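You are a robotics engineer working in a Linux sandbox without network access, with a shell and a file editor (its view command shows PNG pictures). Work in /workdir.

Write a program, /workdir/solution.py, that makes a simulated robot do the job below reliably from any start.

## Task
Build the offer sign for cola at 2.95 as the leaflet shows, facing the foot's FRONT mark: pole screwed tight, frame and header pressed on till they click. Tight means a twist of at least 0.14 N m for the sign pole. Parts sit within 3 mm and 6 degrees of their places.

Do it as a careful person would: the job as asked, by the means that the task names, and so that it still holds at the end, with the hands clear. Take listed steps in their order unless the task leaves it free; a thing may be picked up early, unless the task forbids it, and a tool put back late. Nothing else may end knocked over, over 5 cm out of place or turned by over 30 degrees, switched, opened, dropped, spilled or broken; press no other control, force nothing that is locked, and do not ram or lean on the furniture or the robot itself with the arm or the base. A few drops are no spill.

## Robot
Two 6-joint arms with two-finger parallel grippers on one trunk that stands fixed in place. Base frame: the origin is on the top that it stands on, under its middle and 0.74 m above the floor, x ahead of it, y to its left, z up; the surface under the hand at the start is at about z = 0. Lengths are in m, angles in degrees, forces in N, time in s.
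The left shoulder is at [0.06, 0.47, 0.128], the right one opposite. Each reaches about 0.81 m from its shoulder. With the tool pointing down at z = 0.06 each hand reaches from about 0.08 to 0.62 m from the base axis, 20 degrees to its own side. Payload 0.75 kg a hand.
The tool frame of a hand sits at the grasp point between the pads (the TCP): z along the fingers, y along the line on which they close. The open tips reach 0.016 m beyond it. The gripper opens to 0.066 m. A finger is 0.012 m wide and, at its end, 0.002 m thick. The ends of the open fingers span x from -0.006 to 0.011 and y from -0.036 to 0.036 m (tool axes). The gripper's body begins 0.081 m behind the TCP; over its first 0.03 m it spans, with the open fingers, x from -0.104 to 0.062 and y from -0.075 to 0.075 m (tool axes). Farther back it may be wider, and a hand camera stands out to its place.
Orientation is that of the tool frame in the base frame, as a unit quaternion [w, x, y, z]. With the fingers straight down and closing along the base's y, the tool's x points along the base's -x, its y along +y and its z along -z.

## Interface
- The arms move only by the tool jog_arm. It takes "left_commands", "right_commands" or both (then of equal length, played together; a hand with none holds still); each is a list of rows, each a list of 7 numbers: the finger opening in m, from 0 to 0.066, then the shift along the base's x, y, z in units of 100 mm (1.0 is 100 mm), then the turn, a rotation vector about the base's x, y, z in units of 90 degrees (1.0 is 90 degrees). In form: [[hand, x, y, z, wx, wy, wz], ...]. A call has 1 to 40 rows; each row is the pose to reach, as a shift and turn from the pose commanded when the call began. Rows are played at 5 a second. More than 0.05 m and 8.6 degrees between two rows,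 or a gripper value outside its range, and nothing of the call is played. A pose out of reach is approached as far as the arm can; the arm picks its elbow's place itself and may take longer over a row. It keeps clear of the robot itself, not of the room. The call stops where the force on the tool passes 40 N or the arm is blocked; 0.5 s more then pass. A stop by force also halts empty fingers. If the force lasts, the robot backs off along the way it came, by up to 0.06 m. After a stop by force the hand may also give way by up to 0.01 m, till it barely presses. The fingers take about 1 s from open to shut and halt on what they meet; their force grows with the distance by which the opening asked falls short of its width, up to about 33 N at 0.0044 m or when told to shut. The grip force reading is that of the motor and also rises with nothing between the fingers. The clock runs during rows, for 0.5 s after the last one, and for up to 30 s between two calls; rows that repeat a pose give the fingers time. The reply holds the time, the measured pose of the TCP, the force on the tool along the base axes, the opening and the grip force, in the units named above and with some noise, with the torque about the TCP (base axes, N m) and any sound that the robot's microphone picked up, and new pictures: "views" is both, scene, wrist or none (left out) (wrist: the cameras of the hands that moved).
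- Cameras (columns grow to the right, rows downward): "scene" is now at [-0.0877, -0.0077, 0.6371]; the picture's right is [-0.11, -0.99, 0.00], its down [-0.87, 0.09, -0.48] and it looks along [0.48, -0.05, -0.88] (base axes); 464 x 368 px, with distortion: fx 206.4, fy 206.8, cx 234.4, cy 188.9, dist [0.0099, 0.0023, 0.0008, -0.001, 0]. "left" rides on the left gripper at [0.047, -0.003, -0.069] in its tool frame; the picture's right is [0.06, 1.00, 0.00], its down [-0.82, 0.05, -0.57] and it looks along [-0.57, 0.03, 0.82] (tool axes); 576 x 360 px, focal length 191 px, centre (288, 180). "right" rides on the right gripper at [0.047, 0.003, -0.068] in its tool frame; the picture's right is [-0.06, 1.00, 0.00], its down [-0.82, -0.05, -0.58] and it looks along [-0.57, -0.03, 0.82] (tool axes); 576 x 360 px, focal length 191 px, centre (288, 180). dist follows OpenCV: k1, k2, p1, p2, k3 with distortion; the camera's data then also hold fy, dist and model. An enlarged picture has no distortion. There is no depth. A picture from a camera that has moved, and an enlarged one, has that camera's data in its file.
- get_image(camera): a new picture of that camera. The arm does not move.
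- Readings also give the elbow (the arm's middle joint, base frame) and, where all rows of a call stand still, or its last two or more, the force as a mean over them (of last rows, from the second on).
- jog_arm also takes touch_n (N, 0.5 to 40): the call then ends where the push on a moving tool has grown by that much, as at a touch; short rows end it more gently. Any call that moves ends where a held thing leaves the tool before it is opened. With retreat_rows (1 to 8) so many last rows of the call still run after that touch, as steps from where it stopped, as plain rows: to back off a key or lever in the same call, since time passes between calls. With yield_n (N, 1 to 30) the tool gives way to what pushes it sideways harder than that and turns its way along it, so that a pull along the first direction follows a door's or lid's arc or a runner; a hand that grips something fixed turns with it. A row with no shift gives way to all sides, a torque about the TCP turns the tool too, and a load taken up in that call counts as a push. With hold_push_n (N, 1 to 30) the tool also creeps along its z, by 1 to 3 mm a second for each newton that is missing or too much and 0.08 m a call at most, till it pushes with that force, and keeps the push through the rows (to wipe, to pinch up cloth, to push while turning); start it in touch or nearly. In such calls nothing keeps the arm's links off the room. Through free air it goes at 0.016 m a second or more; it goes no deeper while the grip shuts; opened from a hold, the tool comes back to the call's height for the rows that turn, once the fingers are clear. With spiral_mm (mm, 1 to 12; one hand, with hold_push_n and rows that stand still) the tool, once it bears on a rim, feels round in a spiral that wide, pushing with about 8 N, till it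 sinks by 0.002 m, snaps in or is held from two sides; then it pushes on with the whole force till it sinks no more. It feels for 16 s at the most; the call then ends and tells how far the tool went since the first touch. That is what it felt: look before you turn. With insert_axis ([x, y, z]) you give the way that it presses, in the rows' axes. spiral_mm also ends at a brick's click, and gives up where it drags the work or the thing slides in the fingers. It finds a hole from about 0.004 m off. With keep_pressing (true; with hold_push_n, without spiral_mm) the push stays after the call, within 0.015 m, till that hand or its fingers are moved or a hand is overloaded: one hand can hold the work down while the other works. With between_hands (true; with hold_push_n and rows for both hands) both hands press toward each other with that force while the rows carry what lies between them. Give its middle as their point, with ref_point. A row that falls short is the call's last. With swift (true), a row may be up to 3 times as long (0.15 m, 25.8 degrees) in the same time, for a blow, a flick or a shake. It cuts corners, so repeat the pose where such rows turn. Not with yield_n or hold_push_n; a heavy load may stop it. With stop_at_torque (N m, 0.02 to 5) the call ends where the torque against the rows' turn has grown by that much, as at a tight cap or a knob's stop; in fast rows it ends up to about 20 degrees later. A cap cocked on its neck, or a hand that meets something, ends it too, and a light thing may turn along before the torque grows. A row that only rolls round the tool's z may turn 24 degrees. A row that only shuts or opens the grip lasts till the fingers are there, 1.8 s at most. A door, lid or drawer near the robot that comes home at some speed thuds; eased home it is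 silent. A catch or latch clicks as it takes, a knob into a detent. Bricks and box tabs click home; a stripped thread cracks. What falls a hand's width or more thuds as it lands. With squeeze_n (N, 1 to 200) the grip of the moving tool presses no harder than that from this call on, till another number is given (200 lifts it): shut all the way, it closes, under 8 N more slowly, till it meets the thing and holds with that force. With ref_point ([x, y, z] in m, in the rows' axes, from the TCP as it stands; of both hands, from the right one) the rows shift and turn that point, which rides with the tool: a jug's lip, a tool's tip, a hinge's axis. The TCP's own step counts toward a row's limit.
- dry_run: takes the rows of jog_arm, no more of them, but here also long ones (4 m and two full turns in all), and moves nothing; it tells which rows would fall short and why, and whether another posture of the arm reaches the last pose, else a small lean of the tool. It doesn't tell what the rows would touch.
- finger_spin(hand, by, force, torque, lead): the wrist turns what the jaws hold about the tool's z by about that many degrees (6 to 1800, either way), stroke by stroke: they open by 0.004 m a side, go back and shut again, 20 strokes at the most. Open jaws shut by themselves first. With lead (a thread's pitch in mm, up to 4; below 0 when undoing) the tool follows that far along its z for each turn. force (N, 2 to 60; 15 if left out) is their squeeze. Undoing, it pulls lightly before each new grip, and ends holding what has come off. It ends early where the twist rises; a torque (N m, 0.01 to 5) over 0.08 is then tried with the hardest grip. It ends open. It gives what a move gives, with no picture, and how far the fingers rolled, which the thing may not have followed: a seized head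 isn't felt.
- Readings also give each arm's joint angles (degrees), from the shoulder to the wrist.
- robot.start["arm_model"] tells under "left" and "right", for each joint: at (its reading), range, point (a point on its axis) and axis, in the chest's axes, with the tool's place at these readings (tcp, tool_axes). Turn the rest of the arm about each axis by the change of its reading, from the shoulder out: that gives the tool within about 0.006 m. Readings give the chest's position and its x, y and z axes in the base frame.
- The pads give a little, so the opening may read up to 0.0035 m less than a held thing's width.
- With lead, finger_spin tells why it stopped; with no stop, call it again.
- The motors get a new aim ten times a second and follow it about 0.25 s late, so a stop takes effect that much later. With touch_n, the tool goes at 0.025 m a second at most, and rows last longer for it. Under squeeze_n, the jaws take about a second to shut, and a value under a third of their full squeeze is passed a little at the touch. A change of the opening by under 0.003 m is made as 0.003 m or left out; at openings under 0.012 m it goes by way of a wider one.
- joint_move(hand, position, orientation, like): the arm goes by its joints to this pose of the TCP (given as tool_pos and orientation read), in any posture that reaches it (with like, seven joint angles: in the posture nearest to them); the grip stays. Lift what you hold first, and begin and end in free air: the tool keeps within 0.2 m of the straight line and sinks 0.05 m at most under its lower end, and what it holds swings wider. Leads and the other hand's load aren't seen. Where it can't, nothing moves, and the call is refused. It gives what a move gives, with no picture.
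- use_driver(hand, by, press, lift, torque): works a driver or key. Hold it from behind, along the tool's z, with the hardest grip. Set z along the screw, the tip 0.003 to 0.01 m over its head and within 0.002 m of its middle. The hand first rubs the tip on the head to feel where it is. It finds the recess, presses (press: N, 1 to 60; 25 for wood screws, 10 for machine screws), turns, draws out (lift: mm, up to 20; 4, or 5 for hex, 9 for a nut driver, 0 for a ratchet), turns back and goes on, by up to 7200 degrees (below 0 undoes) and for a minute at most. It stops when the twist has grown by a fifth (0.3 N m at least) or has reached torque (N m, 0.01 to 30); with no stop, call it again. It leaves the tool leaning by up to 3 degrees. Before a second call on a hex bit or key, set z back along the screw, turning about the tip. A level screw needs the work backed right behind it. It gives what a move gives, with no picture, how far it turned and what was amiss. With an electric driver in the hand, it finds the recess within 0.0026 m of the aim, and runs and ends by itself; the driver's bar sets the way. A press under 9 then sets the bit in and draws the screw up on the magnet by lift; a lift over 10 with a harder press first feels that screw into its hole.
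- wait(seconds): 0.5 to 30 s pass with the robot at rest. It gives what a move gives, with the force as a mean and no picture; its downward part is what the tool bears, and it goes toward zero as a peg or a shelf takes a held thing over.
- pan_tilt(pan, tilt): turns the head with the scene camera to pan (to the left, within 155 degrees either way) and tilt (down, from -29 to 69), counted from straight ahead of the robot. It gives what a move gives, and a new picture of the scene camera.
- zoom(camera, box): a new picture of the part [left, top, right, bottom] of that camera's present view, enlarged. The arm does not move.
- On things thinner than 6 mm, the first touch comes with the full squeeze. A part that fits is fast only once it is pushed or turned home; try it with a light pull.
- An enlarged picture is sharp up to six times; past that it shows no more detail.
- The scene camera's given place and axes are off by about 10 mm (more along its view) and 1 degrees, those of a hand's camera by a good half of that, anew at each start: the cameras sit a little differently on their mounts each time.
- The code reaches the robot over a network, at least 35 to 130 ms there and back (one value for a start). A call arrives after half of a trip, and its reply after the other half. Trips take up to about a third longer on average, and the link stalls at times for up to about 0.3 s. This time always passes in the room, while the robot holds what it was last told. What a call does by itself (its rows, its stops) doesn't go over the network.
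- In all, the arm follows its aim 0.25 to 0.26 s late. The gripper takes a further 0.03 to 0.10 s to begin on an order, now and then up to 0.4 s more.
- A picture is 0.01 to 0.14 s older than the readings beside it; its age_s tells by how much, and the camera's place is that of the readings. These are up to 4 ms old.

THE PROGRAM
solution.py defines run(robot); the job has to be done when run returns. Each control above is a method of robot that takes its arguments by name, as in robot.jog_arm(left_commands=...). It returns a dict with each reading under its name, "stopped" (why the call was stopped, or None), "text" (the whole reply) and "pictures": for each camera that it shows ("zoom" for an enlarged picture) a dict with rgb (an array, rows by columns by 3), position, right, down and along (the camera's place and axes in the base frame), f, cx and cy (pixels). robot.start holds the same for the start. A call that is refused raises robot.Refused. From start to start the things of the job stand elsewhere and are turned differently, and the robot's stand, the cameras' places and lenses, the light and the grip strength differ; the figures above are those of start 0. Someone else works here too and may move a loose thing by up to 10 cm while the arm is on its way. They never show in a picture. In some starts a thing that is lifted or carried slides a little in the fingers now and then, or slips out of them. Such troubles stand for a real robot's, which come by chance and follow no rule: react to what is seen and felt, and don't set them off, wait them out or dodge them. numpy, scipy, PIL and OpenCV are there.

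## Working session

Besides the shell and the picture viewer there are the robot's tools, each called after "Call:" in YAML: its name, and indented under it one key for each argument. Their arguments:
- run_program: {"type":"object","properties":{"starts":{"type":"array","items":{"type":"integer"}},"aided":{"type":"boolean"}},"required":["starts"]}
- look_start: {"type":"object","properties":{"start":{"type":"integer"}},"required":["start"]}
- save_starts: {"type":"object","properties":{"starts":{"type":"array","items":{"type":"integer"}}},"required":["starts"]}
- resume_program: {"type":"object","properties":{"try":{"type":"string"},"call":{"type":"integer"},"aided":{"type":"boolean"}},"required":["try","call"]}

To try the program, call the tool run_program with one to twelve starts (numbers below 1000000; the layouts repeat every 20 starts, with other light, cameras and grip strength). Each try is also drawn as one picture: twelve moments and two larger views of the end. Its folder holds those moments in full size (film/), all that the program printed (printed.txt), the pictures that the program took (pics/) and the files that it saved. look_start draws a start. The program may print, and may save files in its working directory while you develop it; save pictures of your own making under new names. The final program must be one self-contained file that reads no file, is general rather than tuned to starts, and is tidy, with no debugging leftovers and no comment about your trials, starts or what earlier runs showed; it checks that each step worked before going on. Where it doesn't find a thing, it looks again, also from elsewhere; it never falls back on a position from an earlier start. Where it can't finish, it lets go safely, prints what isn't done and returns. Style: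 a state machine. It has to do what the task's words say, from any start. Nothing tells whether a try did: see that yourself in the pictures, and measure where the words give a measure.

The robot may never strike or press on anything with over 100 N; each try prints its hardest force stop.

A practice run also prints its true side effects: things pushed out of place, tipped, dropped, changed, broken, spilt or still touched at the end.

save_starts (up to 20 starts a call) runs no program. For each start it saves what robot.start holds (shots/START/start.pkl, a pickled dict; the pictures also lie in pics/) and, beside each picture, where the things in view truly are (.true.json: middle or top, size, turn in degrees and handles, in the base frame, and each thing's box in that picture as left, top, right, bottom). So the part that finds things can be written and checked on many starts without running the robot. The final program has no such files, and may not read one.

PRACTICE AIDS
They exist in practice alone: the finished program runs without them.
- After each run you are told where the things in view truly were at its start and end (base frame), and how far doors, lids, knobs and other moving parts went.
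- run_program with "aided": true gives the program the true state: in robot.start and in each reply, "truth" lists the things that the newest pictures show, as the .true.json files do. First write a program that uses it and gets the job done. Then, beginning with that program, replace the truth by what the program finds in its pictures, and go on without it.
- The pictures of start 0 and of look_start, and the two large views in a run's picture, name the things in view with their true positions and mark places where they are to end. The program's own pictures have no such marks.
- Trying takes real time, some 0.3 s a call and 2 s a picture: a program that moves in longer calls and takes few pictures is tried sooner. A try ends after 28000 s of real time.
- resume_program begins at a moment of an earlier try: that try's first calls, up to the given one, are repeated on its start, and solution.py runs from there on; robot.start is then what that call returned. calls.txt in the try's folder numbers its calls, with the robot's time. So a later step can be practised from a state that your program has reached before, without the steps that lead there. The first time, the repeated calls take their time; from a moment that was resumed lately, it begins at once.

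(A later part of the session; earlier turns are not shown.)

```bash
cd /workdir && cat src/d_arm.py src/e_world.py src/f_space.py
```

```text
# ---------------------------------------------------------------- the arms

SHOULDER = {"left": np.array([0.06, 0.47, 0.128]), "right": np.array([0.06, -0.47, 0.128])}
UPPER_ARM, FOREARM, HAND_LENGTH = np.array([0.06, 0, 0.3]), 0.3, 0.2
JOINT_RANGE = np.array([[-172, -100, 6, -172, 8, -172], [172, 68, 172, 172, 123, 172]]) * DEG


def links(hand, q):
    """Elbow, wrist and tool pose at joint angles q (one set or many)."""
    q = np.asarray(q)
    R = turn(2, q[..., 0]) @ turn(1, q[..., 1])
    elbow = SHOULDER[hand] + R @ UPPER_ARM
    R = R @ turn(1, q[..., 2])
    wrist = elbow + FOREARM * R[..., 2]
    T = np.zeros(q.shape[:-1] + (4, 4))
    T[..., :3, :3] = R @ turn(2, q[..., 3]) @ turn(1, q[..., 4]) @ turn(2, q[..., 5])
    T[..., :3, 3], T[..., 3, 3] = wrist + HAND_LENGTH * T[..., :3, 2], 1
    return elbow, wrist, T


def tool_at(hand, q):
    return links(hand, q)[2]


def joints_for(hand, T):
    """Joint angles for tool poses (one or many); a pose out of reach gives a stretched arm."""
    T = np.asarray(T)
    w = T[..., :3, 3] - HAND_LENGTH * T[..., :3, 2] - SHOULDER[hand]
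    upper, bend = np.linalg.norm(UPPER_ARM), np.arctan2(UPPER_ARM[0], UPPER_ARM[2])
    d, lean = np.linalg.norm(w, axis=-1), np.arctan2(np.hypot(w[..., 0], w[..., 1]), w[..., 2])
    first = lean - np.arccos(np.clip((upper ** 2 + d * d - FOREARM ** 2) / (2 * upper * d), -1, 1))
    second = lean + np.arccos(np.clip((FOREARM ** 2 + d * d - upper ** 2) / (2 * FOREARM * d), -1, 1))
    swing = np.arctan2(w[..., 1], w[..., 0])
    M = np.swapaxes(turn(2, swing) @ turn(1, second), -1, -2) @ T[..., :3, :3]
    return np.stack([swing, first - bend, second - first + bend, np.arctan2(M[..., 1, 2], M[..., 0, 2]),
                     np.arccos(np.clip(M[..., 2, 2], -1, 1)), np.arctan2(M[..., 2, 1], -M[..., 2, 0])], axis=-1)


def ease(q):
    """How far, in degrees, the joints stay inside their ranges, short of a stretched arm and of a wrist over the shoulder."""
    radius = (turn(1, q[..., 1]) @ UPPER_ARM)[..., 0] + FOREARM * np.sin(q[..., 1] + q[..., 2])
    limits = np.minimum(q - JOINT_RANGE[0], JOINT_RANGE[1] - q).min(-1)
    return np.min([limits, q[..., 2] - 26 * DEG, (radius - 0.07) / FOREARM], axis=0) / DEG


# ---------------------------------------------------------------- what the robot knows

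class Thing:
    def __init__(self, shape, parent, reference, index):
        self.shape, self.parent, self.reference, self.index = shape, parent, reference, index


class World:
    """A Kalman filter over the joints' zero errors, the cameras' mounts and the poses of the things.

    A thing's pose counts from its parent: the base (None), a hand or another thing.
    """

    def __init__(self):
        self.x, self.P, self.things, self.slots, self.joints = np.zeros(0), np.zeros((0, 0)), {}, {}, {}
        self.zero = {hand: self.grow(np.array([0.8, 0.8, 0.8, 2.5, 2.5, 3]) * DEG) for hand in HANDS}
        self.mount = {hand: self.grow(spread(5, 5, 5, 0.6, 0.6, 0.6)) for hand in HANDS}
        self.mount["scene"] = self.grow(spread(8, 8, 12, 1, 1, 1))

    def grow(self, sigma):
        self.x, self.P = np.r_[self.x, np.zeros(6)], np.pad(self.P, (0, 6))
        index = np.arange(len(self.x) - 6, len(self.x))
        self.P[index, index] = sigma ** 2
        return index

    def put(self, name, shape, parent, T, sigma):
        """Sets a thing down at T in its parent's frame, forgetting where it was."""
        if name not in self.slots:
            self.slots[name] = self.grow(sigma)
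        index = self.slots[name]
        self.x[index], self.P[index], self.P[:, index] = 0, 0, 0
        self.P[index, index] = sigma ** 2
        self.things[name] = Thing(shape, parent, T, index)

    def doubt(self, name, sigma):
        index = self.things[name].index
        self.P[index, index] += sigma ** 2

    def loosen(self, hand, angle):
        """The joints' errors change with the posture; angle is how far the arm moves."""
        self.P[self.zero[hand], self.zero[hand]] += (np.array([0.15, 0.2, 0.2, 0.5, 0.5, 0.3]) * DEG) ** 2 * min(angle, 1)

    def relative(self, name, x=None):
        """A thing's pose in its parent's frame. What a hand holds turns about the fingers."""
        thing = self.things[name]
        step = (self.x if x is None else x)[thing.index]
        return moved(np.eye(4), step) @ thing.reference if thing.parent in HANDS else moved(thing.reference, step)

    def place(self, name, x=None):
        """The true pose of a thing or of a hand's tool in the base frame."""
        x = self.x if x is None else x
        if name is None:
            return np.eye(4)
        if name in HANDS:
            return tool_at(name, self.joints[name] + x[self.zero[name]])
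        return self.place(self.things[name].parent, x) @ self.relative(name, x)

    def lineage(self, name):
        """The name and all that it rides on."""
        if name is None:
            return []
        return [name] + ([] if name in HANDS else self.lineage(self.things[name].parent))

    def riders(self, name):
        """All that rides on a thing or a hand."""
        direct = [other for other, thing in self.things.items() if thing.parent == name]
        return direct + [rider for other in direct for rider in self.riders(other)]

    def camera(self, camera, nominal, x=None):
        """A camera's true pose, from its nominal one in the tool frame (scene: in the base frame)."""
        error = moved(np.eye(4), (self.x if x is None else x)[self.mount[camera]])
        return self.place(camera if camera in HANDS else None, x) @ nominal @ error

    def expect(self, name, camera, nominal):
        """How the pose in which a camera sees a thing varies with the filter's state."""
        expected, eye = self.place(name), self.camera(camera, nominal)
        blocks = [self.zero[n] if n in HANDS else self.things[n].index for n in self.lineage(name)]
        J = np.zeros((6, len(self.x)))
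        for i in np.unique(np.r_[(*blocks, self.mount[camera], self.zero.get(camera, []))]).astype(int):
            x = self.x + 1e-6 * (np.arange(len(self.x)) == i)
            J[:, i] = offset(eye @ inv(self.camera(camera, nominal, x)) @ self.place(name, x), expected) / 1e-6
        slack = spread(0.15, 0.15, 0.15, 0.1, 0.1, 0.1) * (1 if camera in HANDS else 4)
        return J, J @ self.P @ J.T + np.diag(slack ** 2)

    def learn(self, name, J, covariance, fit, blur):
        """Takes in a fit that was made under this covariance; blur is the covariance of the fit's own errors."""
        prior, soften = np.linalg.inv(covariance), np.linalg.inv(np.eye(6) + fit.information @ blur)
        posterior, gain = np.linalg.inv(prior + soften @ fit.information), self.P @ J.T @ prior
        self.x = self.x + gain @ posterior @ soften @ (prior + fit.information) @ offset(fit.T, self.place(name))
        self.P = self.P - gain @ (covariance - posterior) @ gain.T
        self.P = (self.P + self.P.T) / 2

    def hand_to(self, name, parent, sigma):
        """Makes a thing ride on another parent from where it is."""
        self.put(name, self.things[name].shape, parent, inv(self.place(parent)) @ self.place(name), sigma)

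    def carried(self, hand):
        return [name for name in self.riders(hand) if name in SHAPES]


# ---------------------------------------------------------------- clearance and paths

PALM = np.array([(-30, 24, -76, 76, -104, -75), (20, 63, -14, 14, -92, -62),
                 (-118, -30, -33, 33, -145, -95), (-40, 28, -35, 35, -220, -100)]).reshape(-1, 3, 2) * MM
FINGER = np.array([(-5, 9.4, 0, 4.5, 8, 16), (-8, 11, 0, 8, 0, 8), (-11.4, 13, 0, 12.5, -10, 0),
                   (-16, 16, 0, 18, -22, -10), (-24, 24, 0, 24, -36, -22), (-32, 32, 0, 30, -75, -36)]).reshape(-1, 3, 2) * MM
FIXTURES = [(T, np.reshape(boxes, (-1, 3, 2)) * MM) for T, boxes in (
    (at(), [(-50, 62, -55, 55, 0, 20)]), (at(10, R=ry(-18)), [(-40, 32, -32, 32, 0, 400), (-40, 32, -32, 32, 400, 650)]),
    (at(), [(-250, 20, -90, 90, 560, 750)]),
    *((at(60, side * 470), [(-100, 102, -102, 102, 0, 10), (-185, 75, -72, 72, 0, 130)]) for side in (1, -1)))]
FINGER_SHADOWS = [np.array([(x, y, z) for z, xs, ys in levels for x in xs for y in ys]) * MM for levels in (
    ((16.5, (-3, 8.6), (-0.7, 2.4)), (-42, (-24, 20), (4.5, 28))), ((-36, (0, 21), (4.5, 34)), (-52, (0, 32), (5.5, 34))))]
LINK_RADIUS = 0.04


def skin(boxes, spacing):
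    """Points on the surfaces of boxes."""
    points = []
    for box in boxes:
        grid = np.array(list(itertools.product(*(np.linspace(a, b, int((b - a) / spacing) + 2) for a, b in box))))
        points.append(grid[np.isclose(grid[..., None], box).any((1, 2))])
    return np.vstack(points)


PALM_SKIN = skin(PALM, 0.02)
FINGER_SKIN = np.vstack([skin(FINGER[:3], 0.007), skin(FINGER[3:], 0.014)])


def finger_points(width, points=FINGER_SKIN):
    return np.vstack([(points + [0, width / 2, 0]) * [1, side, 1] for side in (-1, 1)])


def hand_points(width):
    return np.vstack([finger_points(width), PALM_SKIN])


def hand_boxes(width):
    finger = FINGER + np.array([0, width / 2, 0])[:, None]
    return np.vstack([PALM, finger, np.sort(finger * np.array([1, -1, 1])[:, None], axis=2)])


def arm_boxes(hand, q, width):
    """An arm as obstacles: pairs of a pose and the boxes in it."""
    elbow, wrist, T = links(hand, q)
    solids = [(T, hand_boxes(width))]
    for a, b in ((SHOULDER[hand], elbow), (elbow, wrist)):
        z = unit(b - a)
        y = np.array([-np.sin(q[0]), np.cos(q[0]), 0])
        box = np.array([[(0, 0), (0, 0), (0, np.linalg.norm(b - a))]]) + [-LINK_RADIUS, LINK_RADIUS]
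        solids.append((pose(a, np.c_[np.cross(y, z), y, z]), box))
    return solids


def gap(points, solids, far=0.06):
    """The least distance from each set of points to any of the solids, up to far."""
    least = np.full(points.shape[:-1], far)
    for T, boxes in solids:
        local = (points - T[:3, 3]) @ T[:3, :3]
        near = ((local > boxes[..., 0].min(0) - far) & (local < boxes[..., 1].max(0) + far)).all(-1)
        if near.any():
            beyond = np.maximum(boxes[..., 0] - local[near][:, None], local[near][:, None] - boxes[..., 1])
            distance = np.linalg.norm(np.maximum(beyond, 0), axis=2) + np.minimum(beyond.max(2), 0)
            least[near] = np.minimum(least[near], distance.min(1))
    return least.min(-1)


class Space:
    """The room that one arm, with given points on its tool, has among given solids."""

    def __init__(self, hand, points, solids):
        self.hand, self.points, self.solids = hand, points, solids

    def clearance(self, q, table=0.0):
        """For each set of joint angles, the least distance to a solid or to the table at this height."""
        q = np.reshape(q, (-1, 6))
        elbow, wrist, T = links(self.hand, q)
        points = apply(T, self.points)
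        forearm = elbow[:, None] + np.linspace(0, 1, 8)[:, None] * (wrist - elbow)[:, None]
        return np.min([gap(points, self.solids), points[..., 2].min(1) - table,
                       gap(forearm, self.solids, 0.1) - LINK_RADIUS], axis=0)

    def sweep(self, a, b):
        """Joint angles from a to b, so dense that no point of the hand jumps over 15 mm."""
        count = int(np.abs(b - a) @ [0.6, 0.6, 0.5, 0.25, 0.25, 0.15] / 0.015) + 2
        return np.linspace(a, b, count)

    def exits(self, q):
        """Postures by way of which the arm may leave or reach this one: lifted, drawn back or folded."""
        T = tool_at(self.hand, q)
        lifted = joints_for(self.hand, [at(z=z) @ T for z in (25, 50, 100, 180)] + [T @ at(z=-50)])
        return [exit_ for exit_ in (*lifted, np.r_[q[0], -25 * DEG, 95 * DEG, q[3:]]) if ease(exit_) > -5]

    def path(self, start, goal, margin=0.025):
        """Joint angles through which the arm passes freely from start to goal, or None."""
        tools, room = tool_at(self.hand, np.array([start, goal])), self.clearance([start, goal])
        least_ease = min(-5, ease(start) - 1, ease(goal) - 1)

        @functools.cache
        def free(a, b):
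            q = self.sweep(np.array(a), np.array(b))
            away = np.linalg.norm(tool_at(self.hand, q)[:, None, :3, 3] - tools[:, :3, 3], axis=2)
            need = np.minimum(np.minimum(room - MM, np.maximum(room - 0.01, 0.004)) + 0.1 * away, margin).min(1)
            return ease(q).min() > least_ease and all((self.clearance(q[i::6]) >= need[i::6]).all() for i in (0, 3, 1, 4, 2, 5) if i < len(q))

        ups, downs = self.exits(start), self.exits(goal)
        vias = (start + goal) / 2 + RANDOM.normal(0, 0.35, (150, 6))
        vias = vias[(ease(vias) > 10) & (np.abs(tool_at(self.hand, vias)[:, 2, 3] - 0.29) < 0.1)]
        vias = [q for q in vias[:30] if self.clearance(q)[0] > margin]
        routes = [np.array([start, *up, *via, *down, goal]) for up in [[], *zip(ups)] for down in [[], *zip(downs)] for via in [[], *zip(vias)]]
        for route in sorted(routes, key=lambda route: np.linalg.norm(np.diff(route, axis=0), axis=1).sum()):
            if all(free(tuple(a), tuple(b)) for a, b in zip(route, route[1:])):
                return route
        return None
```

```bash
cd /workdir && cat src/g_cell.py src/h_fallen.py
```

```text
# ---------------------------------------------------------------- moving and looking

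RUN_UP = np.array([1, -1.5, -1.5, 1.5, 1.5, 3]) * DEG
FRICTION = np.array([0.25, 0.65, 0.65, 0.15, 0.3, 0.4]) * DEG
STIFFNESS = np.array([250, 280, 185, 45, 45, 10])
PARKED = {"left": at(340, 470, 260, DOWN), "right": at(340, -470, 260, DOWN)}
NEAR = spread(40, 40, 40, 20, 20, 20)
SLIP = spread(7, 0.1, 7, 0.3, 10, 0.3)
LEAN = spread(1, 1, 1, 4, 2, 1)
PAD = at(2, 0, 8)
LEAST_QUALITY = {"foot": 0.65, "holder": 0.45, "pole": 0.35}


def edge_on(T, eye):
    return abs(unit(T[:3, 3] - eye) @ T[:3, 1]) < 0.25


def blur(name, shape, T, eye):
    """The errors that a fit is prone to: along the line of sight, and in the plane of a flat part that is seen edge on."""
    errors = [np.r_[0.005 * (apply(T, shape.corners.mean(0)) - eye), 0, 0, 0]]
    if name in (*TILES, "frame", "header") and edge_on(T, eye):
        shift, angle = (12 * MM, 20 * DEG) if name in TILES else (2 * MM, 1.5 * DEG)
        errors += [np.r_[shift * T[:3, 0], 0, 0, 0], np.r_[shift * T[:3, 2], 0, 0, 0], np.r_[0, 0, 0, angle * T[:3, 1]]]
    return np.transpose(errors) @ errors


class Trouble(Exception):
    """A step did not work."""


class Cell:
    """The robot's controls in terms of true poses."""

    def __init__(self, robot):
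        self.robot, self.world, self.readings = robot, World(), dict(robot.start)
        self.lens = dict(robot.start["pictures"])
        self.command = {hand: self.reading(hand) for hand in HANDS}
        self.lead = {hand: np.array([0.3, -0.9, 0.5, 0, -1, 0.6]) * DEG for hand in HANDS}
        self.drag = {hand: np.zeros(6) for hand in HANDS}
        self.opening, self.grasp, self.clicked = {hand: 0.066 for hand in HANDS}, {}, False
        self.nominal = {hand: inv(self.reading(hand)) @ read_camera(self.lens[hand]) for hand in HANDS}
        self.nominal["scene"] = read_camera(self.lens["scene"])
        self.take(robot.start)

    def reading(self, hand):
        w, x, y, z = self.readings[hand + "_orientation"]
        return pose(self.readings[hand + "_tool_pos"], Rotation.from_quat([x, y, z, w]).as_matrix())

    def width(self, hand):
        return self.readings[hand + "_width"]

    def take(self, reply):
        self.readings.update(reply)
        self.clicked |= "snap" in reply.get("text", "")
        for hand in HANDS:
            if hand + "_tool_pos" in reply:
                self.world.joints[hand] = joints_for(hand, self.reading(hand))
        return reply

    def call(self, control, **arguments):
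        return self.take(getattr(self.robot, control)(**arguments))

    def posture(self, hand):
        return self.world.joints[hand] + self.world.x[self.world.zero[hand]]

    def aims(self, hand, joints):
        """The commands that take the joints truly through these angles, against their sag and friction."""
        commands = []
        for before, q in zip([self.posture(hand), *joints], joints):
            self.drag[hand] = np.clip(self.drag[hand] + q - before, -FRICTION, FRICTION)
            commands.append(tool_at(hand, q - self.world.x[self.world.zero[hand]] + self.lead[hand] + self.drag[hand]))
        return commands

    def play(self, hand, poses, **options):
        """Commands these poses, one a row."""
        for first in range(0, len(poses), 40):
            part = poses[first:first + 40]
            rows = [[self.opening[hand], *map(float, offset(T, self.command[hand]) / np.repeat([0.1, np.pi / 2], 3))] for T in part]
            before = self.world.joints[hand]
            reply = self.call("jog_arm", **{hand + "_commands": rows}, **options)
            self.world.loosen(hand, np.abs(self.world.joints[hand] - before).max() + 2 * DEG)
            self.command[hand] = self.reading(hand) if reply["stopped"] else part[-1]
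            if "out of reach" in reply["text"] and not reply["stopped"]:
                self.command_anew(hand)
                raise Trouble(f"the {hand} arm fell short")
            if reply["stopped"]:
                break
        return reply

    def command_anew(self, hand):
        """After a row that fell short, the commanded pose is unknown: this sets it to a known one."""
        T = self.command[hand] = at(z=10) @ self.reading(hand)
        x, y, z, w = map(float, Rotation.from_matrix(T[:3, :3]).as_quat())
        self.call("joint_move", hand=hand, position=T[:3, 3].tolist(), orientation=[w, x, y, z], like=self.readings[hand + "_joint angles"])

    def follow(self, hand, poses, shift, angle=4 * DEG, **options):
        """Passes through poses at a pace of so many metres and radians a row, starting and ending softly."""
        poses = [self.command[hand], *poses]
        steps = np.array([offset(B, A) for A, B in zip(poses, poses[1:])])
        cost = np.maximum(np.linalg.norm(steps[:, :3], axis=1) / shift, np.linalg.norm(steps[:, 3:], axis=1) / angle)
        cost = np.r_[0, np.cumsum(cost + 1e-9)]
        pace = np.ones(int(cost[-1]) + 2)
        pace[[0, -1]] = 0.5
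        rows = []
        for c in np.cumsum(pace) / pace.sum() * cost[-1]:
            i = min(np.searchsorted(cost, c) - 1, len(steps) - 1)
            rows.append(moved(poses[i], steps[i] * (c - cost[i]) / (cost[i + 1] - cost[i])))
        return self.play(hand, rows, **options)

    def go(self, hand, joints, shift, angle=4 * DEG):
        if self.follow(hand, self.aims(hand, joints), shift, angle)["stopped"]:
            raise Trouble(f"the {hand} arm was stopped")

    def line(self, hand, T, pace=0.012):
        self.go(hand, [joints_for(hand, T)], pace)

    def travel(self, hand, T):
        """Takes the tool to a pose by a free path."""
        space = self.space(hand)
        routes = (space.path(self.posture(hand), joints_for(hand, T), margin) for margin in (0.025, 0.025, 0.015))
        route = next((route for route in routes if route is not None), None)
        if route is None:
            raise Trouble(f"the {hand} arm has no free way")
        pace = 0.7 if self.world.carried(hand) else 1
        self.go(hand, np.vstack([space.sweep(a, b) for a, b in zip(route, route[1:])]), 0.04 * pace, 7.5 * DEG * pace)
        self.correct(hand, T, 0.8)

    def correct(self, hand, T, gain):
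        """Learns the joints' sag from how the tool, in free air, has missed the pose that it went to."""
        self.lead[hand] = np.clip(self.lead[hand] + gain * (joints_for(hand, T) - self.posture(hand)), -5 * DEG, 5 * DEG)

    def park(self, hand):
        if not self.is_at(hand, PARKED[hand], NEAR):
            self.travel(hand, PARKED[hand])

    def withdraw(self, hand):
        """Leaves whatever the hand is near, lifting a load and drawing empty fingers back, and parks it."""
        T = self.world.place(hand)
        away = at(z=50) @ T if self.world.carried(hand) else T @ at(z=-50)
        if not self.is_at(hand, PARKED[hand], NEAR) and ease(joints_for(hand, away)) > 0:
            self.line(hand, away)
        self.park(hand)

    def is_at(self, hand, T, tolerance, point=np.eye(4)):
        """Whether a point of the tool is within the tolerance, in its own axes, of where this pose puts it."""
        return (np.abs(offset(inv(T @ point) @ self.world.place(hand) @ point, np.eye(4))) <= tolerance).all()

    def arrive(self, hand, T, way, tolerance, point=np.eye(4)):
        """Comes to a pose through a free one.

        Each try runs up from the same side, so that the joints' friction repeats and can be allowed for.
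        """
        goal, free = joints_for(hand, T), joints_for(hand, way)
        if ease(goal) < -3:
            raise Trouble(f"the {hand} arm does not reach")
        for attempt in range(7):
            self.go(hand, [free, free + RUN_UP, free, goal], 0.012, 2 * DEG)
            if self.is_at(hand, T, tolerance, point):
                return
            if attempt > 1 and not self.is_at(hand, T, 10 * tolerance, point):
                raise Trouble(f"the {hand} arm is held back")
            self.correct(hand, T, 0.4 if attempt > 1 or self.is_at(hand, T, 3 * tolerance, point) else 0.9)

    def push(self, hand, T, force):
        """Commands a pose and so much beyond it as the soft joints need to push there with this force."""
        q = joints_for(hand, T)
        slope = (tool_at(hand, q + 1e-6 * np.eye(6))[:, :3, 3] - T[:3, 3]) / 1e-6
        return self.follow(hand, self.aims(hand, [q + slope @ force / STIFFNESS]), 0.003)

    def roll(self, hand, angle, step, **options):
        """Rolls the tool about its z, so many degrees a row. Tells whether it was stopped."""
        start, count = self.command[hand], int(abs(angle) / step) + 1
        poses = [start @ at(R=rz(angle * (i + 1) / count)) for i in range(count)]
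        rows = int(160 / step)
        return any(self.play(hand, poses[i:i + rows], **options)["stopped"] for i in range(0, count, rows))

    def grip(self, hand, opening, **options):
        self.opening[hand] = min(float(opening), 0.066)
        self.play(hand, [self.command[hand]] * 2, **options)
        return self.width(hand)

    def holds(self, hand):
        width = self.grasp[hand].width
        return max(width - 0.005, 0.001) < self.width(hand) < width + 0.003

    def arm(self, hand):
        return arm_boxes(hand, self.posture(hand), self.width(hand))

    def solids(self, without=()):
        """The fixtures and the things that stand about."""
        world = self.world
        return FIXTURES + [(world.place(name), thing.shape.hull) for name, thing in world.things.items()
                           if len(thing.shape.hull) and not {*without, *HANDS} & {*world.lineage(name)}]

    def space(self, hand):
        """The room that an arm has with what it carries."""
        world, other = self.world, OTHER[hand]
        load = [apply(world.relative(name), skin(SHAPES[name].hull, 0.012)) for name in world.carried(hand)]
        solids = self.solids() + self.arm(other) + [(world.place(name), SHAPES[name].hull) for name in world.carried(other)]
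        return Space(hand, np.vstack([hand_points(self.width(hand)), *load]), solids)

    def turn_head(self, pan):
        self.lens["scene"] = self.call("pan_tilt", pan=pan, tilt=60)["pictures"]["scene"]
        self.nominal["scene"] = read_camera(self.lens["scene"])

    def picture(self, camera, points, margin):
        """An enlarged picture that holds these points; None where they are out of view."""
        lens = self.lens[camera]
        height, width = lens["rgb"].shape[:2]
        Q = apply(inv(self.world.camera(camera, self.nominal[camera])), points)
        Q = Q[Q[:, 2] > 0.02]
        if not len(Q):
            return None
        uv, border = Q[:, :2] / Q[:, 2:] * lens["f"] + [lens["cx"], lens["cy"]], margin * lens["f"] / Q[:, 2:]
        size = np.array([width, height])
        lo, hi = np.maximum((uv - border).min(0), 0), np.minimum((uv + border).max(0), size)
        if (hi <= lo).any():
            return None
        half = size / 2 * np.clip(((hi - lo) / size).max(), 1 / 6, 0.99)
        middle = np.clip((lo + hi) / 2, half, size - half)
        return self.call("zoom", camera=camera, box=[*map(float, middle - half), *map(float, middle + half)])["pictures"]["zoom"]

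    def view(self, camera, picture, name, alone=False):
        """A picture for finding a thing in, knowing what blocks the sight (alone: but for what rides on it)."""
        world = self.world
        blockers = [(thing.shape, world.place(other)) for other, thing in world.things.items()
                    if len(thing.shape.hull) and other != name and not (alone and name in world.lineage(other))]
        blockers += [(Shape(np.c_[boxes.reshape(-1, 6) / MM, np.zeros(len(boxes))]), T)
                     for hand in HANDS if hand != camera for T, boxes in self.arm(hand)]
        view = View(picture, world.camera(camera, self.nominal[camera]), blockers)
        if camera in HANDS and name in SHAPES:
            for side, shadow in itertools.product((-1, 1), FINGER_SHADOWS):
                if name in world.riders(camera):
                    blockers.append((Convex((shadow + [0, self.grasp[camera].width / 2 + MM, 0]) * [1, side, 1]), world.place(camera)))
                else:
                    view.cover(apply(world.place(camera), (shadow + [0, self.width(camera) / 2, 0]) * [1, side, 1]))
        return view

    def sight(self, camera, names, detail=None):
        """Looks at things in a picture of them all, and in one of some points of detail. Gives those that it finds."""
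        world = self.world
        self.call("wait", seconds=0.5)
        doubt = max(np.diag(world.expect(name, camera, self.nominal[camera])[1])[:3].max() for name in names)
        corners = np.vstack([apply(world.place(name), world.things[name].shape.corners) for name in names])
        pictures = [self.picture(camera, points, 3 * np.sqrt(doubt) + 4 * MM) for points in (corners, detail) if points is not None]
        pictures = [picture for picture in pictures if picture is not None]
        return [name for name in names if pictures and
                self.absorb(camera, name, [self.view(camera, picture, name) for picture in pictures], LEAST_QUALITY.get(name, 0.5))]

    def shifts(self, name, eye):
        """Where a part may have got to unnoticed: a pose on its parent, the spread round it, and the quality that proves it."""
        thing = self.world.things[name]
        if thing.parent == "holder":
            return [(thing.reference, LEAN, 0.6)]
        if name not in SHAPES or thing.parent not in HANDS or (name in TILES and edge_on(self.world.place(name), eye)):
            return []
        twists = () if edge_on(self.world.place(name), eye) else (-20, 20, -40, 40, -60, 60)
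        return [(thing.reference, SLIP, 0)] + [(PAD @ at(R=ry(twist)) @ inv(PAD) @ thing.reference, SLIP, 0.7) for twist in twists]

    def absorb(self, camera, name, views, least):
        """Fits a thing to views of it and, if it is there, learns from them."""
        world, thing, eye = self.world, self.world.things[name], views[0].T[:3, 3]

        def attempt(reference, slack):
            thing.reference = reference
            J, covariance = world.expect(name, camera, self.nominal[camera])
            covariance += J[:, thing.index] * slack ** 2 @ J[:, thing.index].T
            return locate(views, thing.shape, world.place(name), covariance), J, covariance, reference, slack

        best = attempt(thing.reference, 0)
        for reference, slack, proof in self.shifts(name, eye):
            if best[0].quality < 0.8:
                other = attempt(reference, slack)
                best = other if other[0].quality > max(best[0].quality + 0.1, least, proof) else best
        fit, J, covariance, thing.reference, slack = best
        if fit.quality >= least:
            world.doubt(name, slack)
            world.learn(name, J, covariance, fit, blur(name, thing.shape, fit.T, eye))
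        return fit.quality >= least

    def reads(self, camera, name):
        """Sets right, by its print, which way round a tile is. Tells whether the print showed."""
        thing, T = self.world.things[name], self.world.place(name)
        picture = self.picture(camera, apply(T, thing.shape.corners), 0.01)
        if picture is None:
            return False
        view, flips = self.view(camera, picture, name), thing.shape.flips()
        shifts = [at(x, 0, z) for x, z in itertools.product((0, -1, 1, -2, 2), repeat=2)]
        credits = [view.credit(thing.shape, T @ flip @ shifts).max() for flip in flips]
        thing.reference = thing.reference @ flips[np.argmax(credits)]
        return max(credits) > 0.1

    def find_fingers(self, hand):
        """Learns where the hand's camera sits from its view of the fingertips."""
        self.world.put(hand + " fingers", fingers(self.width(hand)), hand, np.eye(4), spread(0.3, 0.2, 0.3, 0.3, 0.3, 0.2))
        return bool(self.sight(hand, [hand + " fingers"]))


# ---------------------------------------------------------------- how a fallen part can lie

class Ground:
    """How a shape comes to rest on the table and on what stands there, by a map of their heights."""

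    def __init__(self, shape, solids):
        self.shape, self.points = shape, skin(shape.hull, max(shape.size / 15, 0.007))
        self.centre, self.heights = self.points.mean(0), np.zeros((1000, 1000), np.float32)
        for corners in (apply(T, list(itertools.product(*box))) for T, boxes in solids for box in boxes):
            if corners[:, 2].min() < 0.04:
                layer = cv2.fillConvexPoly(0 * self.heights, cv2.convexHull(self.cells(corners[:, :2])), corners[:, 2].max())
                self.heights = np.maximum(self.heights, layer)

    @staticmethod
    def cells(xy):
        return np.clip(500 * xy + 500.5, 0, 999).astype(np.int32)

    def drop(self, xy, R):
        """How high the shape's centre stays when it is let down at these places, so turned."""
        turned = (np.float32(R).reshape(-1, 3) @ np.float32(self.points - self.centre).T).reshape(len(R), 3, -1)
        cells = self.cells(turned[:, :2] + np.float32(xy)[..., None])
        return (self.heights.take(1000 * cells[:, 1] + cells[:, 0]) - turned[:, 2]).max(1)

    def settle(self, xy, R, angles):
        """The poses that the shape reaches from there by tipping, in steps of these angles, while its centre sinks."""
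        z = self.drop(xy, R)
        for angle, axis, side in itertools.product(angles, range(3), (1, -1)):
            tipped = R @ turn(axis, side * angle * DEG)
            height = self.drop(xy, tipped)
            sinks = height < z - 0.1 * MM
            R, z = np.where(sinks[:, None, None], tipped, R), np.where(sinks, height, z)
        poses = np.tile(np.eye(4), (len(R), 1, 1))
        poses[:, :3, :3], poses[:, :3, 3] = R, np.c_[xy, z] - R @ self.centre
        return poses

    def middles(self, poses):
        return apply(poses, [self.centre])[:, 0]

    def flipped(self, T):
        """The resting poses that take up about the same room as this one."""
        poses = T @ np.array(self.shape.flips())
        return self.settle(self.middles(poses)[:, :2], poses[:, :3, :3], (12, 6, 3, 1.5, 0.7) if self.shape.tint else ())

    def agreement(self, view, poses, blur):
        """How much of the shape's outline the picture shows at each of many poses, within a blur in metres."""
        depth = np.median(view.project(poses[:, :3, 3])[1])
        maps = view.edge_maps(self.shape.tint, int(np.clip(0.6 * blur * view.f / depth, 1, 15)))
        eyes = np.einsum("nij,ni->nj", poses[:, :3, :3], view.T[:3, 3] - poses[:, :3, 3])
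        aspects, scores = np.round(3 * unit(eyes - self.centre)) @ [1, 7, 49], np.zeros(len(poses))
        for alike in (aspects == aspect for aspect in np.unique(aspects)):
            *edges, kind = self.shape.edges(eyes[alike].mean(0), self.shape.size / 20)
            uv, _, normal, length = view.trace(poses[alike], *(a[kind == OUTLINE] for a in edges))
            scores[alike] = (maps[(sector(normal), *view.pixels(uv))] * length).sum(1) / (length.sum(1) + 10)
        return scores

    def guesses(self, view, middle, reach, keep=5):
        """Distinct resting poses near a place that agree best with the picture. A round shape keeps its y level."""
        heading, slope, roll, *xy = RANDOM.uniform(-1, 1, (5, 12000))
        R = turn(2, np.pi * heading) @ turn(1, np.arccos(slope)) @ turn(2, np.pi * roll * (len(self.shape.lo) > 0))
        xy = middle[:2] + reach * np.transpose(xy)
        for blur, angles, parents in ((6 * MM, (24, 24, 24, 12, 6, 3, 1.5), 300), (3 * MM, (6, 3, 1.5), 100), (1.5 * MM, (3, 1.5, 0.7), 1)):
            poses = self.settle(xy, R, angles)
            poses = poses[np.argsort(-self.agreement(view, poses, blur))]
            young = poses[np.arange(3000) % parents]
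            xy = self.middles(young)[:, :2] + RANDOM.normal(0, 0.7 * blur, (3000, 2))
            R = rot(RANDOM.normal(0, blur / self.shape.size, (3000, 3))) @ young[:, :3, :3]
        found = []
        while len(poses) and len(found) < keep:
            found.append(poses[0])
            poses = poses[np.linalg.norm(self.middles(poses) - self.middles(poses[:1]), axis=1) > 6 * MM]
        return found
```

```bash
cd /workdir && cat src/i_survey.py
```

```text
# ---------------------------------------------------------------- finding things on the table

AREA = np.array([(x, y, 0) for x in (0.02, 0.55) for y in (-0.5, 0.47)])
HAND_LOOKOUTS = ((230, 180, 270, 20), (200, 180, 240, 0), (300, 180, 260, 60), (280, 300, 270, 20))
WIDE_PLACES = ((-40, 55), (40, 55))
NARROW_PLACES = ((-52, 0), (0, 0), (52, 0), (-30, -55), (30, -55))
FALLEN = spread(3, 3, 2, 3, 3, 3)
SEATED = spread(1.5, 1, 3, 3, 3, 5)

# How a thing looks from afar: the ways it can rest, the step of the headings to try, its colour
# (as shares of the table's; None where only its contours show), and its area in m^2.
Looks = namedtuple("Looks", "rests step colour area")
LOOKS = {
    "foot": Looks([np.eye(3)], 180, lambda r, g, b: (r < 0.5) & (b < 0.5) & (r < 1.3 * b), 0.016),
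    "holder": Looks([np.eye(3)], 45, lambda r, g, b: (r > 1.45 * b) & (g > 1.1 * b) & (g < 2.2 * b), 0.018),
    "frame": Looks([np.eye(3), rx(98.4), rx(-97.8)], 180, lambda r, g, b: (r > 1.8 * g) & (g < 1.5 * b), 0.012),
    "header": Looks([np.eye(3), rx(90), rx(180)], 180, lambda r, g, b: (g > 2 * b) & (r > 2 * b), 0.006),
    "pole": Looks([np.eye(3), ry(94.6)], 30, None, 0.003),
    **{name: Looks([rx(90), rx(-90)], 30, None, 0.003) for name in TILES},
}


def resting(shape, R):
    """The pose in which a shape, so turned, rests on the table round the origin."""
    points = shape.ridges(2 * MM)[0] @ R.T
    middle = (points.min(0) + points.max(0)) / 2
    return pose([-middle[0], -middle[1], -min(points[:, 2].min(), 0) if R[2, 2] > 0.99 else -points[:, 2].min()], R)


def patches(view, looks):
    """The patches of a view with about a thing's colour and size: their middles and headings, the likeliest first."""
    if looks.colour:
        found = looks.colour(*np.moveaxis(view.image / np.median(view.image[view.mask > 0], axis=0), 2, 0))
    else:
        grey, known = view.image.mean(2), view.mask.astype(np.float32)
        ground = cv2.GaussianBlur(grey * known, (0, 0), 3) / (cv2.GaussianBlur(known, (0, 0), 3) + 1e-6)
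        busy = cv2.GaussianBlur(np.abs(grey - ground) * known, (0, 0), 1.5) > 0.022 * np.median(grey)
        disc = cv2.getStructuringElement(cv2.MORPH_ELLIPSE, (9, 9))
        found = cv2.morphologyEx(cv2.morphologyEx(busy * view.mask, cv2.MORPH_CLOSE, disc[2:-2, 2:-2]), cv2.MORPH_OPEN, disc) > 0
    count, labels = cv2.connectedComponents(cv2.morphologyEx(found * view.mask, cv2.MORPH_CLOSE, np.ones((3, 3))))
    result = []
    for label_ in range(1, count):
        points = view.ground(np.argwhere(labels == label_)[:, ::-1], 0.015)
        middle, sight = points.mean(0), points.mean(0) - view.T[:3, 3]
        share = len(points) * (sight @ view.T[:3, 2]) ** 3 / (view.f ** 2 * abs(sight[2])) / looks.area
        if 0.2 < share < 3 and min(np.linalg.norm(middle - SHOULDER[hand]) for hand in HANDS) < 0.7 and middle[0] > -0.08:
            along = np.linalg.eigh(np.cov(points[:, :2].T))[1][:, 1]
            result.append((abs(np.log(share)), middle * [1, 1, 0], np.arctan2(along[1], along[0]) / DEG % 180 - 180))
    return [patch[1:] for patch in sorted(result, key=lambda patch: patch[0])]


def wide_tiles(view, holder):
    """How purple (above 0) or green (below) the two wide places of the holder look."""
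    faces = [[(x + dx, y - 2, z) for dx in range(-28, 29, 8) for z in (55, 62, 69)] for x, y in WIDE_PLACES]
    uv = view.project(apply(holder, np.array(faces) * MM))[0].astype(np.float32)
    r, g, b = np.moveaxis(cv2.remap(view.image, uv, None, cv2.INTER_LINEAR, borderMode=cv2.BORDER_REPLICATE) + 1, 2, 0)
    return np.median(np.where(g > r, r - g, np.maximum(b - g, 0)) / (r + g + b), axis=1)


def evidence(view, name, fit):
    """How well a fitted pose explains the picture. The holder's way round shows in the colours of its wide tiles."""
    return fit.quality + (2 * np.minimum(np.abs(wide_tiles(view, fit.T)), 0.1).sum() if name == "holder" else 0)


# One way that a thing may lie: the pose that a view shows, and the pose on a parent, with its spread, to start from.
Option = namedtuple("Option", "score found view parent T sigma")
score = operator.attrgetter("score")


class Survey:
    """Finds things anew, wherever they lie. Of a part that may have fallen it keeps the last known place."""

    def __init__(self, cell):
        self.cell, self.world, self.fallen, self.slots = cell, cell.world, {}, {}

    def lookouts(self):
        """Takes up one point of view after the other and gives its camera."""
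        for hand in HANDS:
            self.cell.park(hand)
        if 25 < np.median(self.cell.lens["scene"]["rgb"]) < 235:
            yield "scene"
            for pan in (25, -25, 0):
                self.cell.turn_head(pan)
                yield "scene"
        for hand, side in zip(HANDS, (1, -1)):
            if not self.world.carried(hand):
                self.cell.grip(hand, 0.066)
                for x, y, z, tilt in HAND_LOOKOUTS:
                    self.cell.travel(hand, at(x, side * y, z, ry(-tilt) @ DOWN))
                    yield hand
                self.cell.park(hand)

    def find(self, name):
        search = {"leaflet": self.find_leaflet, "tiles": self.read_tiles}.get(name, lambda camera: self.find_part(camera, name))
        return any(search(camera) for camera in self.lookouts())

    def find_leaflet(self, camera):
        view = self.cell.view(camera, self.cell.picture(camera, np.vstack([AREA, AREA + [0.2, 0, 0.3]]), 0), "leaflet")
        design = SHAPES["leaflet"].prints[0]
        best = np.array([450, 0, -90])
        for reach, count in (((250, 450, 30), 30000), ((20, 20, 8), 2000), ((6, 6, 3), 2000)):
            tries = best + RANDOM.uniform(-1, 1, (count, 3)) * reach
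            scores = np.concatenate([view.likeness(design, [at(x, y, 0, rz(yaw)) for x, y, yaw in part])
                                     for part in np.split(tries, count // 2000)])
            best = tries[scores.argmax()]
        if scores.max() > 0.6:
            self.world.put("leaflet", SHAPES["leaflet"], None, at(*best[:2], 0, rz(best[2])), spread(10, 10, 1, 1, 1, 2))
        return scores.max() > 0.6

    def overview(self, camera, name):
        """A view of the whole work area in which the robot and the other known things are left out."""
        view = self.cell.view(camera, self.cell.picture(camera, AREA, 0), name, alone=True)
        arms = [solid for hand in HANDS if hand != camera for solid in self.cell.arm(hand)]
        for T, boxes in self.cell.solids(without=[name]) + arms:
            for box in boxes + np.array([-4, 4]) * MM:
                corners = apply(T, list(itertools.product(*box)))
                if view.project(corners)[1].min() > 0.05:
                    view.cover(corners)
        return view

    def find_part(self, camera, name):
        places = patches(self.overview(camera, name), LOOKS[name])[:4]
        if name not in self.fallen:
            return self.examine(camera, name, places)
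        spots = [(middle, 0.02 + SHAPES[name].size / 4) for middle, _ in places] + [(self.fallen[name] * [1, 1, 0], 0.08)]
        spots += [(self.world.place(thing)[:3, 3], 0.11) for thing in ("foot", "holder")]
        return self.rummage(camera, name, sorted(spots, key=lambda spot: spot[1] + np.linalg.norm(spot[0] - self.fallen[name]) / 3))

    def confirm(self, camera, name):
        """Takes a closer look at a loose thing, with an open mind as to which way round it is."""
        if name in self.fallen:
            return self.rummage(camera, name, [(apply(self.world.place(name), SHAPES[name].corners.mean(0)), 0.02)])
        T = max((self.world.place(name) @ inv(resting(SHAPES[name], R)) for R in LOOKS[name].rests), key=lambda T: T[2, 2])
        return self.examine(camera, name, [(T[:3, 3] * [1, 1, 0], yaw_of(T))])

    def option(self, camera, name, view, parent, T, sigma, former):
        """Fits a thing to a view from a pose on a parent. The way round in which it was last seen counts for a little more."""
        world, shape = self.world, SHAPES[name]
        world.put(name, shape, parent, T, sigma)
        fit = locate([view], shape, world.place(name), world.expect(name, camera, self.cell.nominal[camera])[1])
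        as_before = former is not None and former.parent is None and np.linalg.norm(offset(fit.T, former.reference)[3:]) < 30 * DEG
        return Option(evidence(view, name, fit) + 0.08 * as_before, fit.T, view, parent, T, sigma)

    def adopt(self, camera, name, options, least, former):
        """Takes the best of the options if it is good enough; else the thing stays as it was."""
        best = max(options, key=score, default=None)
        if best is None or best.score < least:
            self.world.things.pop(name, None)
            self.world.things.update({name: former} if former else {})
            return False
        self.world.put(name, SHAPES[name], best.parent, best.T, best.sigma)
        return self.cell.absorb(camera, name, [best.view], 0)

    def examine(self, camera, name, places):
        """Tries each way that a thing can rest on the table at each place (middle, heading)."""
        cell, shape, looks, former = self.cell, SHAPES[name], LOOKS[name], self.world.things.get(name)
        sigma, options = spread(0.1 * shape.size / MM, 0.1 * shape.size / MM, 0.3, 0.3, 0.3, min(0.4 * looks.step, 12)), []
        for middle, heading in places:
            picture = cell.picture(camera, middle[None] + [0, 0, 0.02], shape.size / 2 + 0.035)
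            if picture is None:
                continue
            view = cell.view(camera, picture, name, alone=True)
            for R in looks.rests:
                for yaw in [0] if name in ("pole", "header") and abs(R[2, 2]) > 0.99 else range(0, 360, looks.step):
                    option = self.option(camera, name, view, None, pose(middle, rz(heading + yaw)) @ resting(shape, R), sigma, former)
                    T = option.found @ inv(resting(shape, R))
                    options.append(option._replace(T=pose([*T[:2, 3], 0], rz(yaw_of(T))) @ resting(shape, R)))
            if max(map(score, options)) > 0.8:
                break
        return self.adopt(camera, name, options, LEAST_QUALITY.get(name, 0.5) + 0.05, former)

    def rummage(self, camera, name, spots):
        """Tries the ways that a fallen part can lie round each spot (middle, reach), in its seat and in its slot."""
        cell, world, shape, former, options = self.cell, self.world, SHAPES[name], self.world.things.get(name), []
        homes = [(SEATS[name].parent, SEATS[name].T)] + ([("holder", self.slots[name])] if name in TILES else [])

        def option(parent, T, sigma=FALLEN):
            result = self.option(camera, name, view, parent, T, sigma, former)
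            shown = view.sees(apply(at(z=3) @ result.found, ground.points)).mean()
            return result._replace(score=result.score * min(1, shown / (0.2 if parent else 0.7)))

        for middle, reach in spots:
            picture = cell.picture(camera, middle[None] + [0, 0, 0.02], reach + 0.6 * shape.size)
            if picture is None:
                continue
            world.things.pop(name, None)
            for thing in ("foot", "holder"):
                world.doubt(thing, spread(1, 1, 0, 0, 0, 1))
                cell.absorb(camera, thing, [cell.view(camera, picture, thing)], LEAST_QUALITY[thing])
            view, ground = cell.view(camera, picture, name), Ground(shape, cell.solids())
            view.discount()
            poses = ground.guesses(view, middle, reach) + ([former.reference] if former and former.parent is None else [])
            best = max((option(None, T) for T in poses), key=score)
            options += [best] + [option(None, T) for T in ground.flipped(best.found)] + [option(*home, SEATED) for home in homes]
            if max(map(score, options)) > LEAST_QUALITY.get(name, 0.5) + 0.35:
                break
        return self.adopt(camera, name, options, LEAST_QUALITY.get(name, 0.5) + 0.15, former)

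    def read_tiles(self, camera):
        """Tells which tile stands in which place of the holder."""
        cell, world = self.cell, self.world
        if not self.confirm(camera, "holder"):
            return False
        holder = world.place("holder")
        view = cell.view(camera, cell.picture(camera, apply(holder, SHAPES["holder"].corners * [1, 1, 3.5]), 0.01), "holder")
        shifts = list(itertools.product(range(-4, 5), range(-8, 9)))
        scores = np.array([[view.likeness(SHAPES[name].prints[0], [holder @ at(x + dx, y, 10 + dz) for dx, dz in shifts]).max()
                            for x, y in NARROW_PLACES] for name in NUMBERS])
        order = max(itertools.permutations(range(5)), key=lambda order: scores[range(5), order].sum())
        purple = wide_tiles(view, holder)
        if scores[range(5), order].min() < 0.6 or np.ptp(purple) < 0.05:
            return False
        places = [WIDE_PLACES[purple.argmax()], WIDE_PLACES[purple.argmin()], *(NARROW_PLACES[i] for i in order)]
        for name, (x, y) in zip(TILES, places):
            self.slots[name] = at(x, y, 10)
            world.put(name, SHAPES[name], "holder", self.slots[name], spread(0.5, 0.3, 0.3, 1, 0.5, 0.5))
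        return True
```

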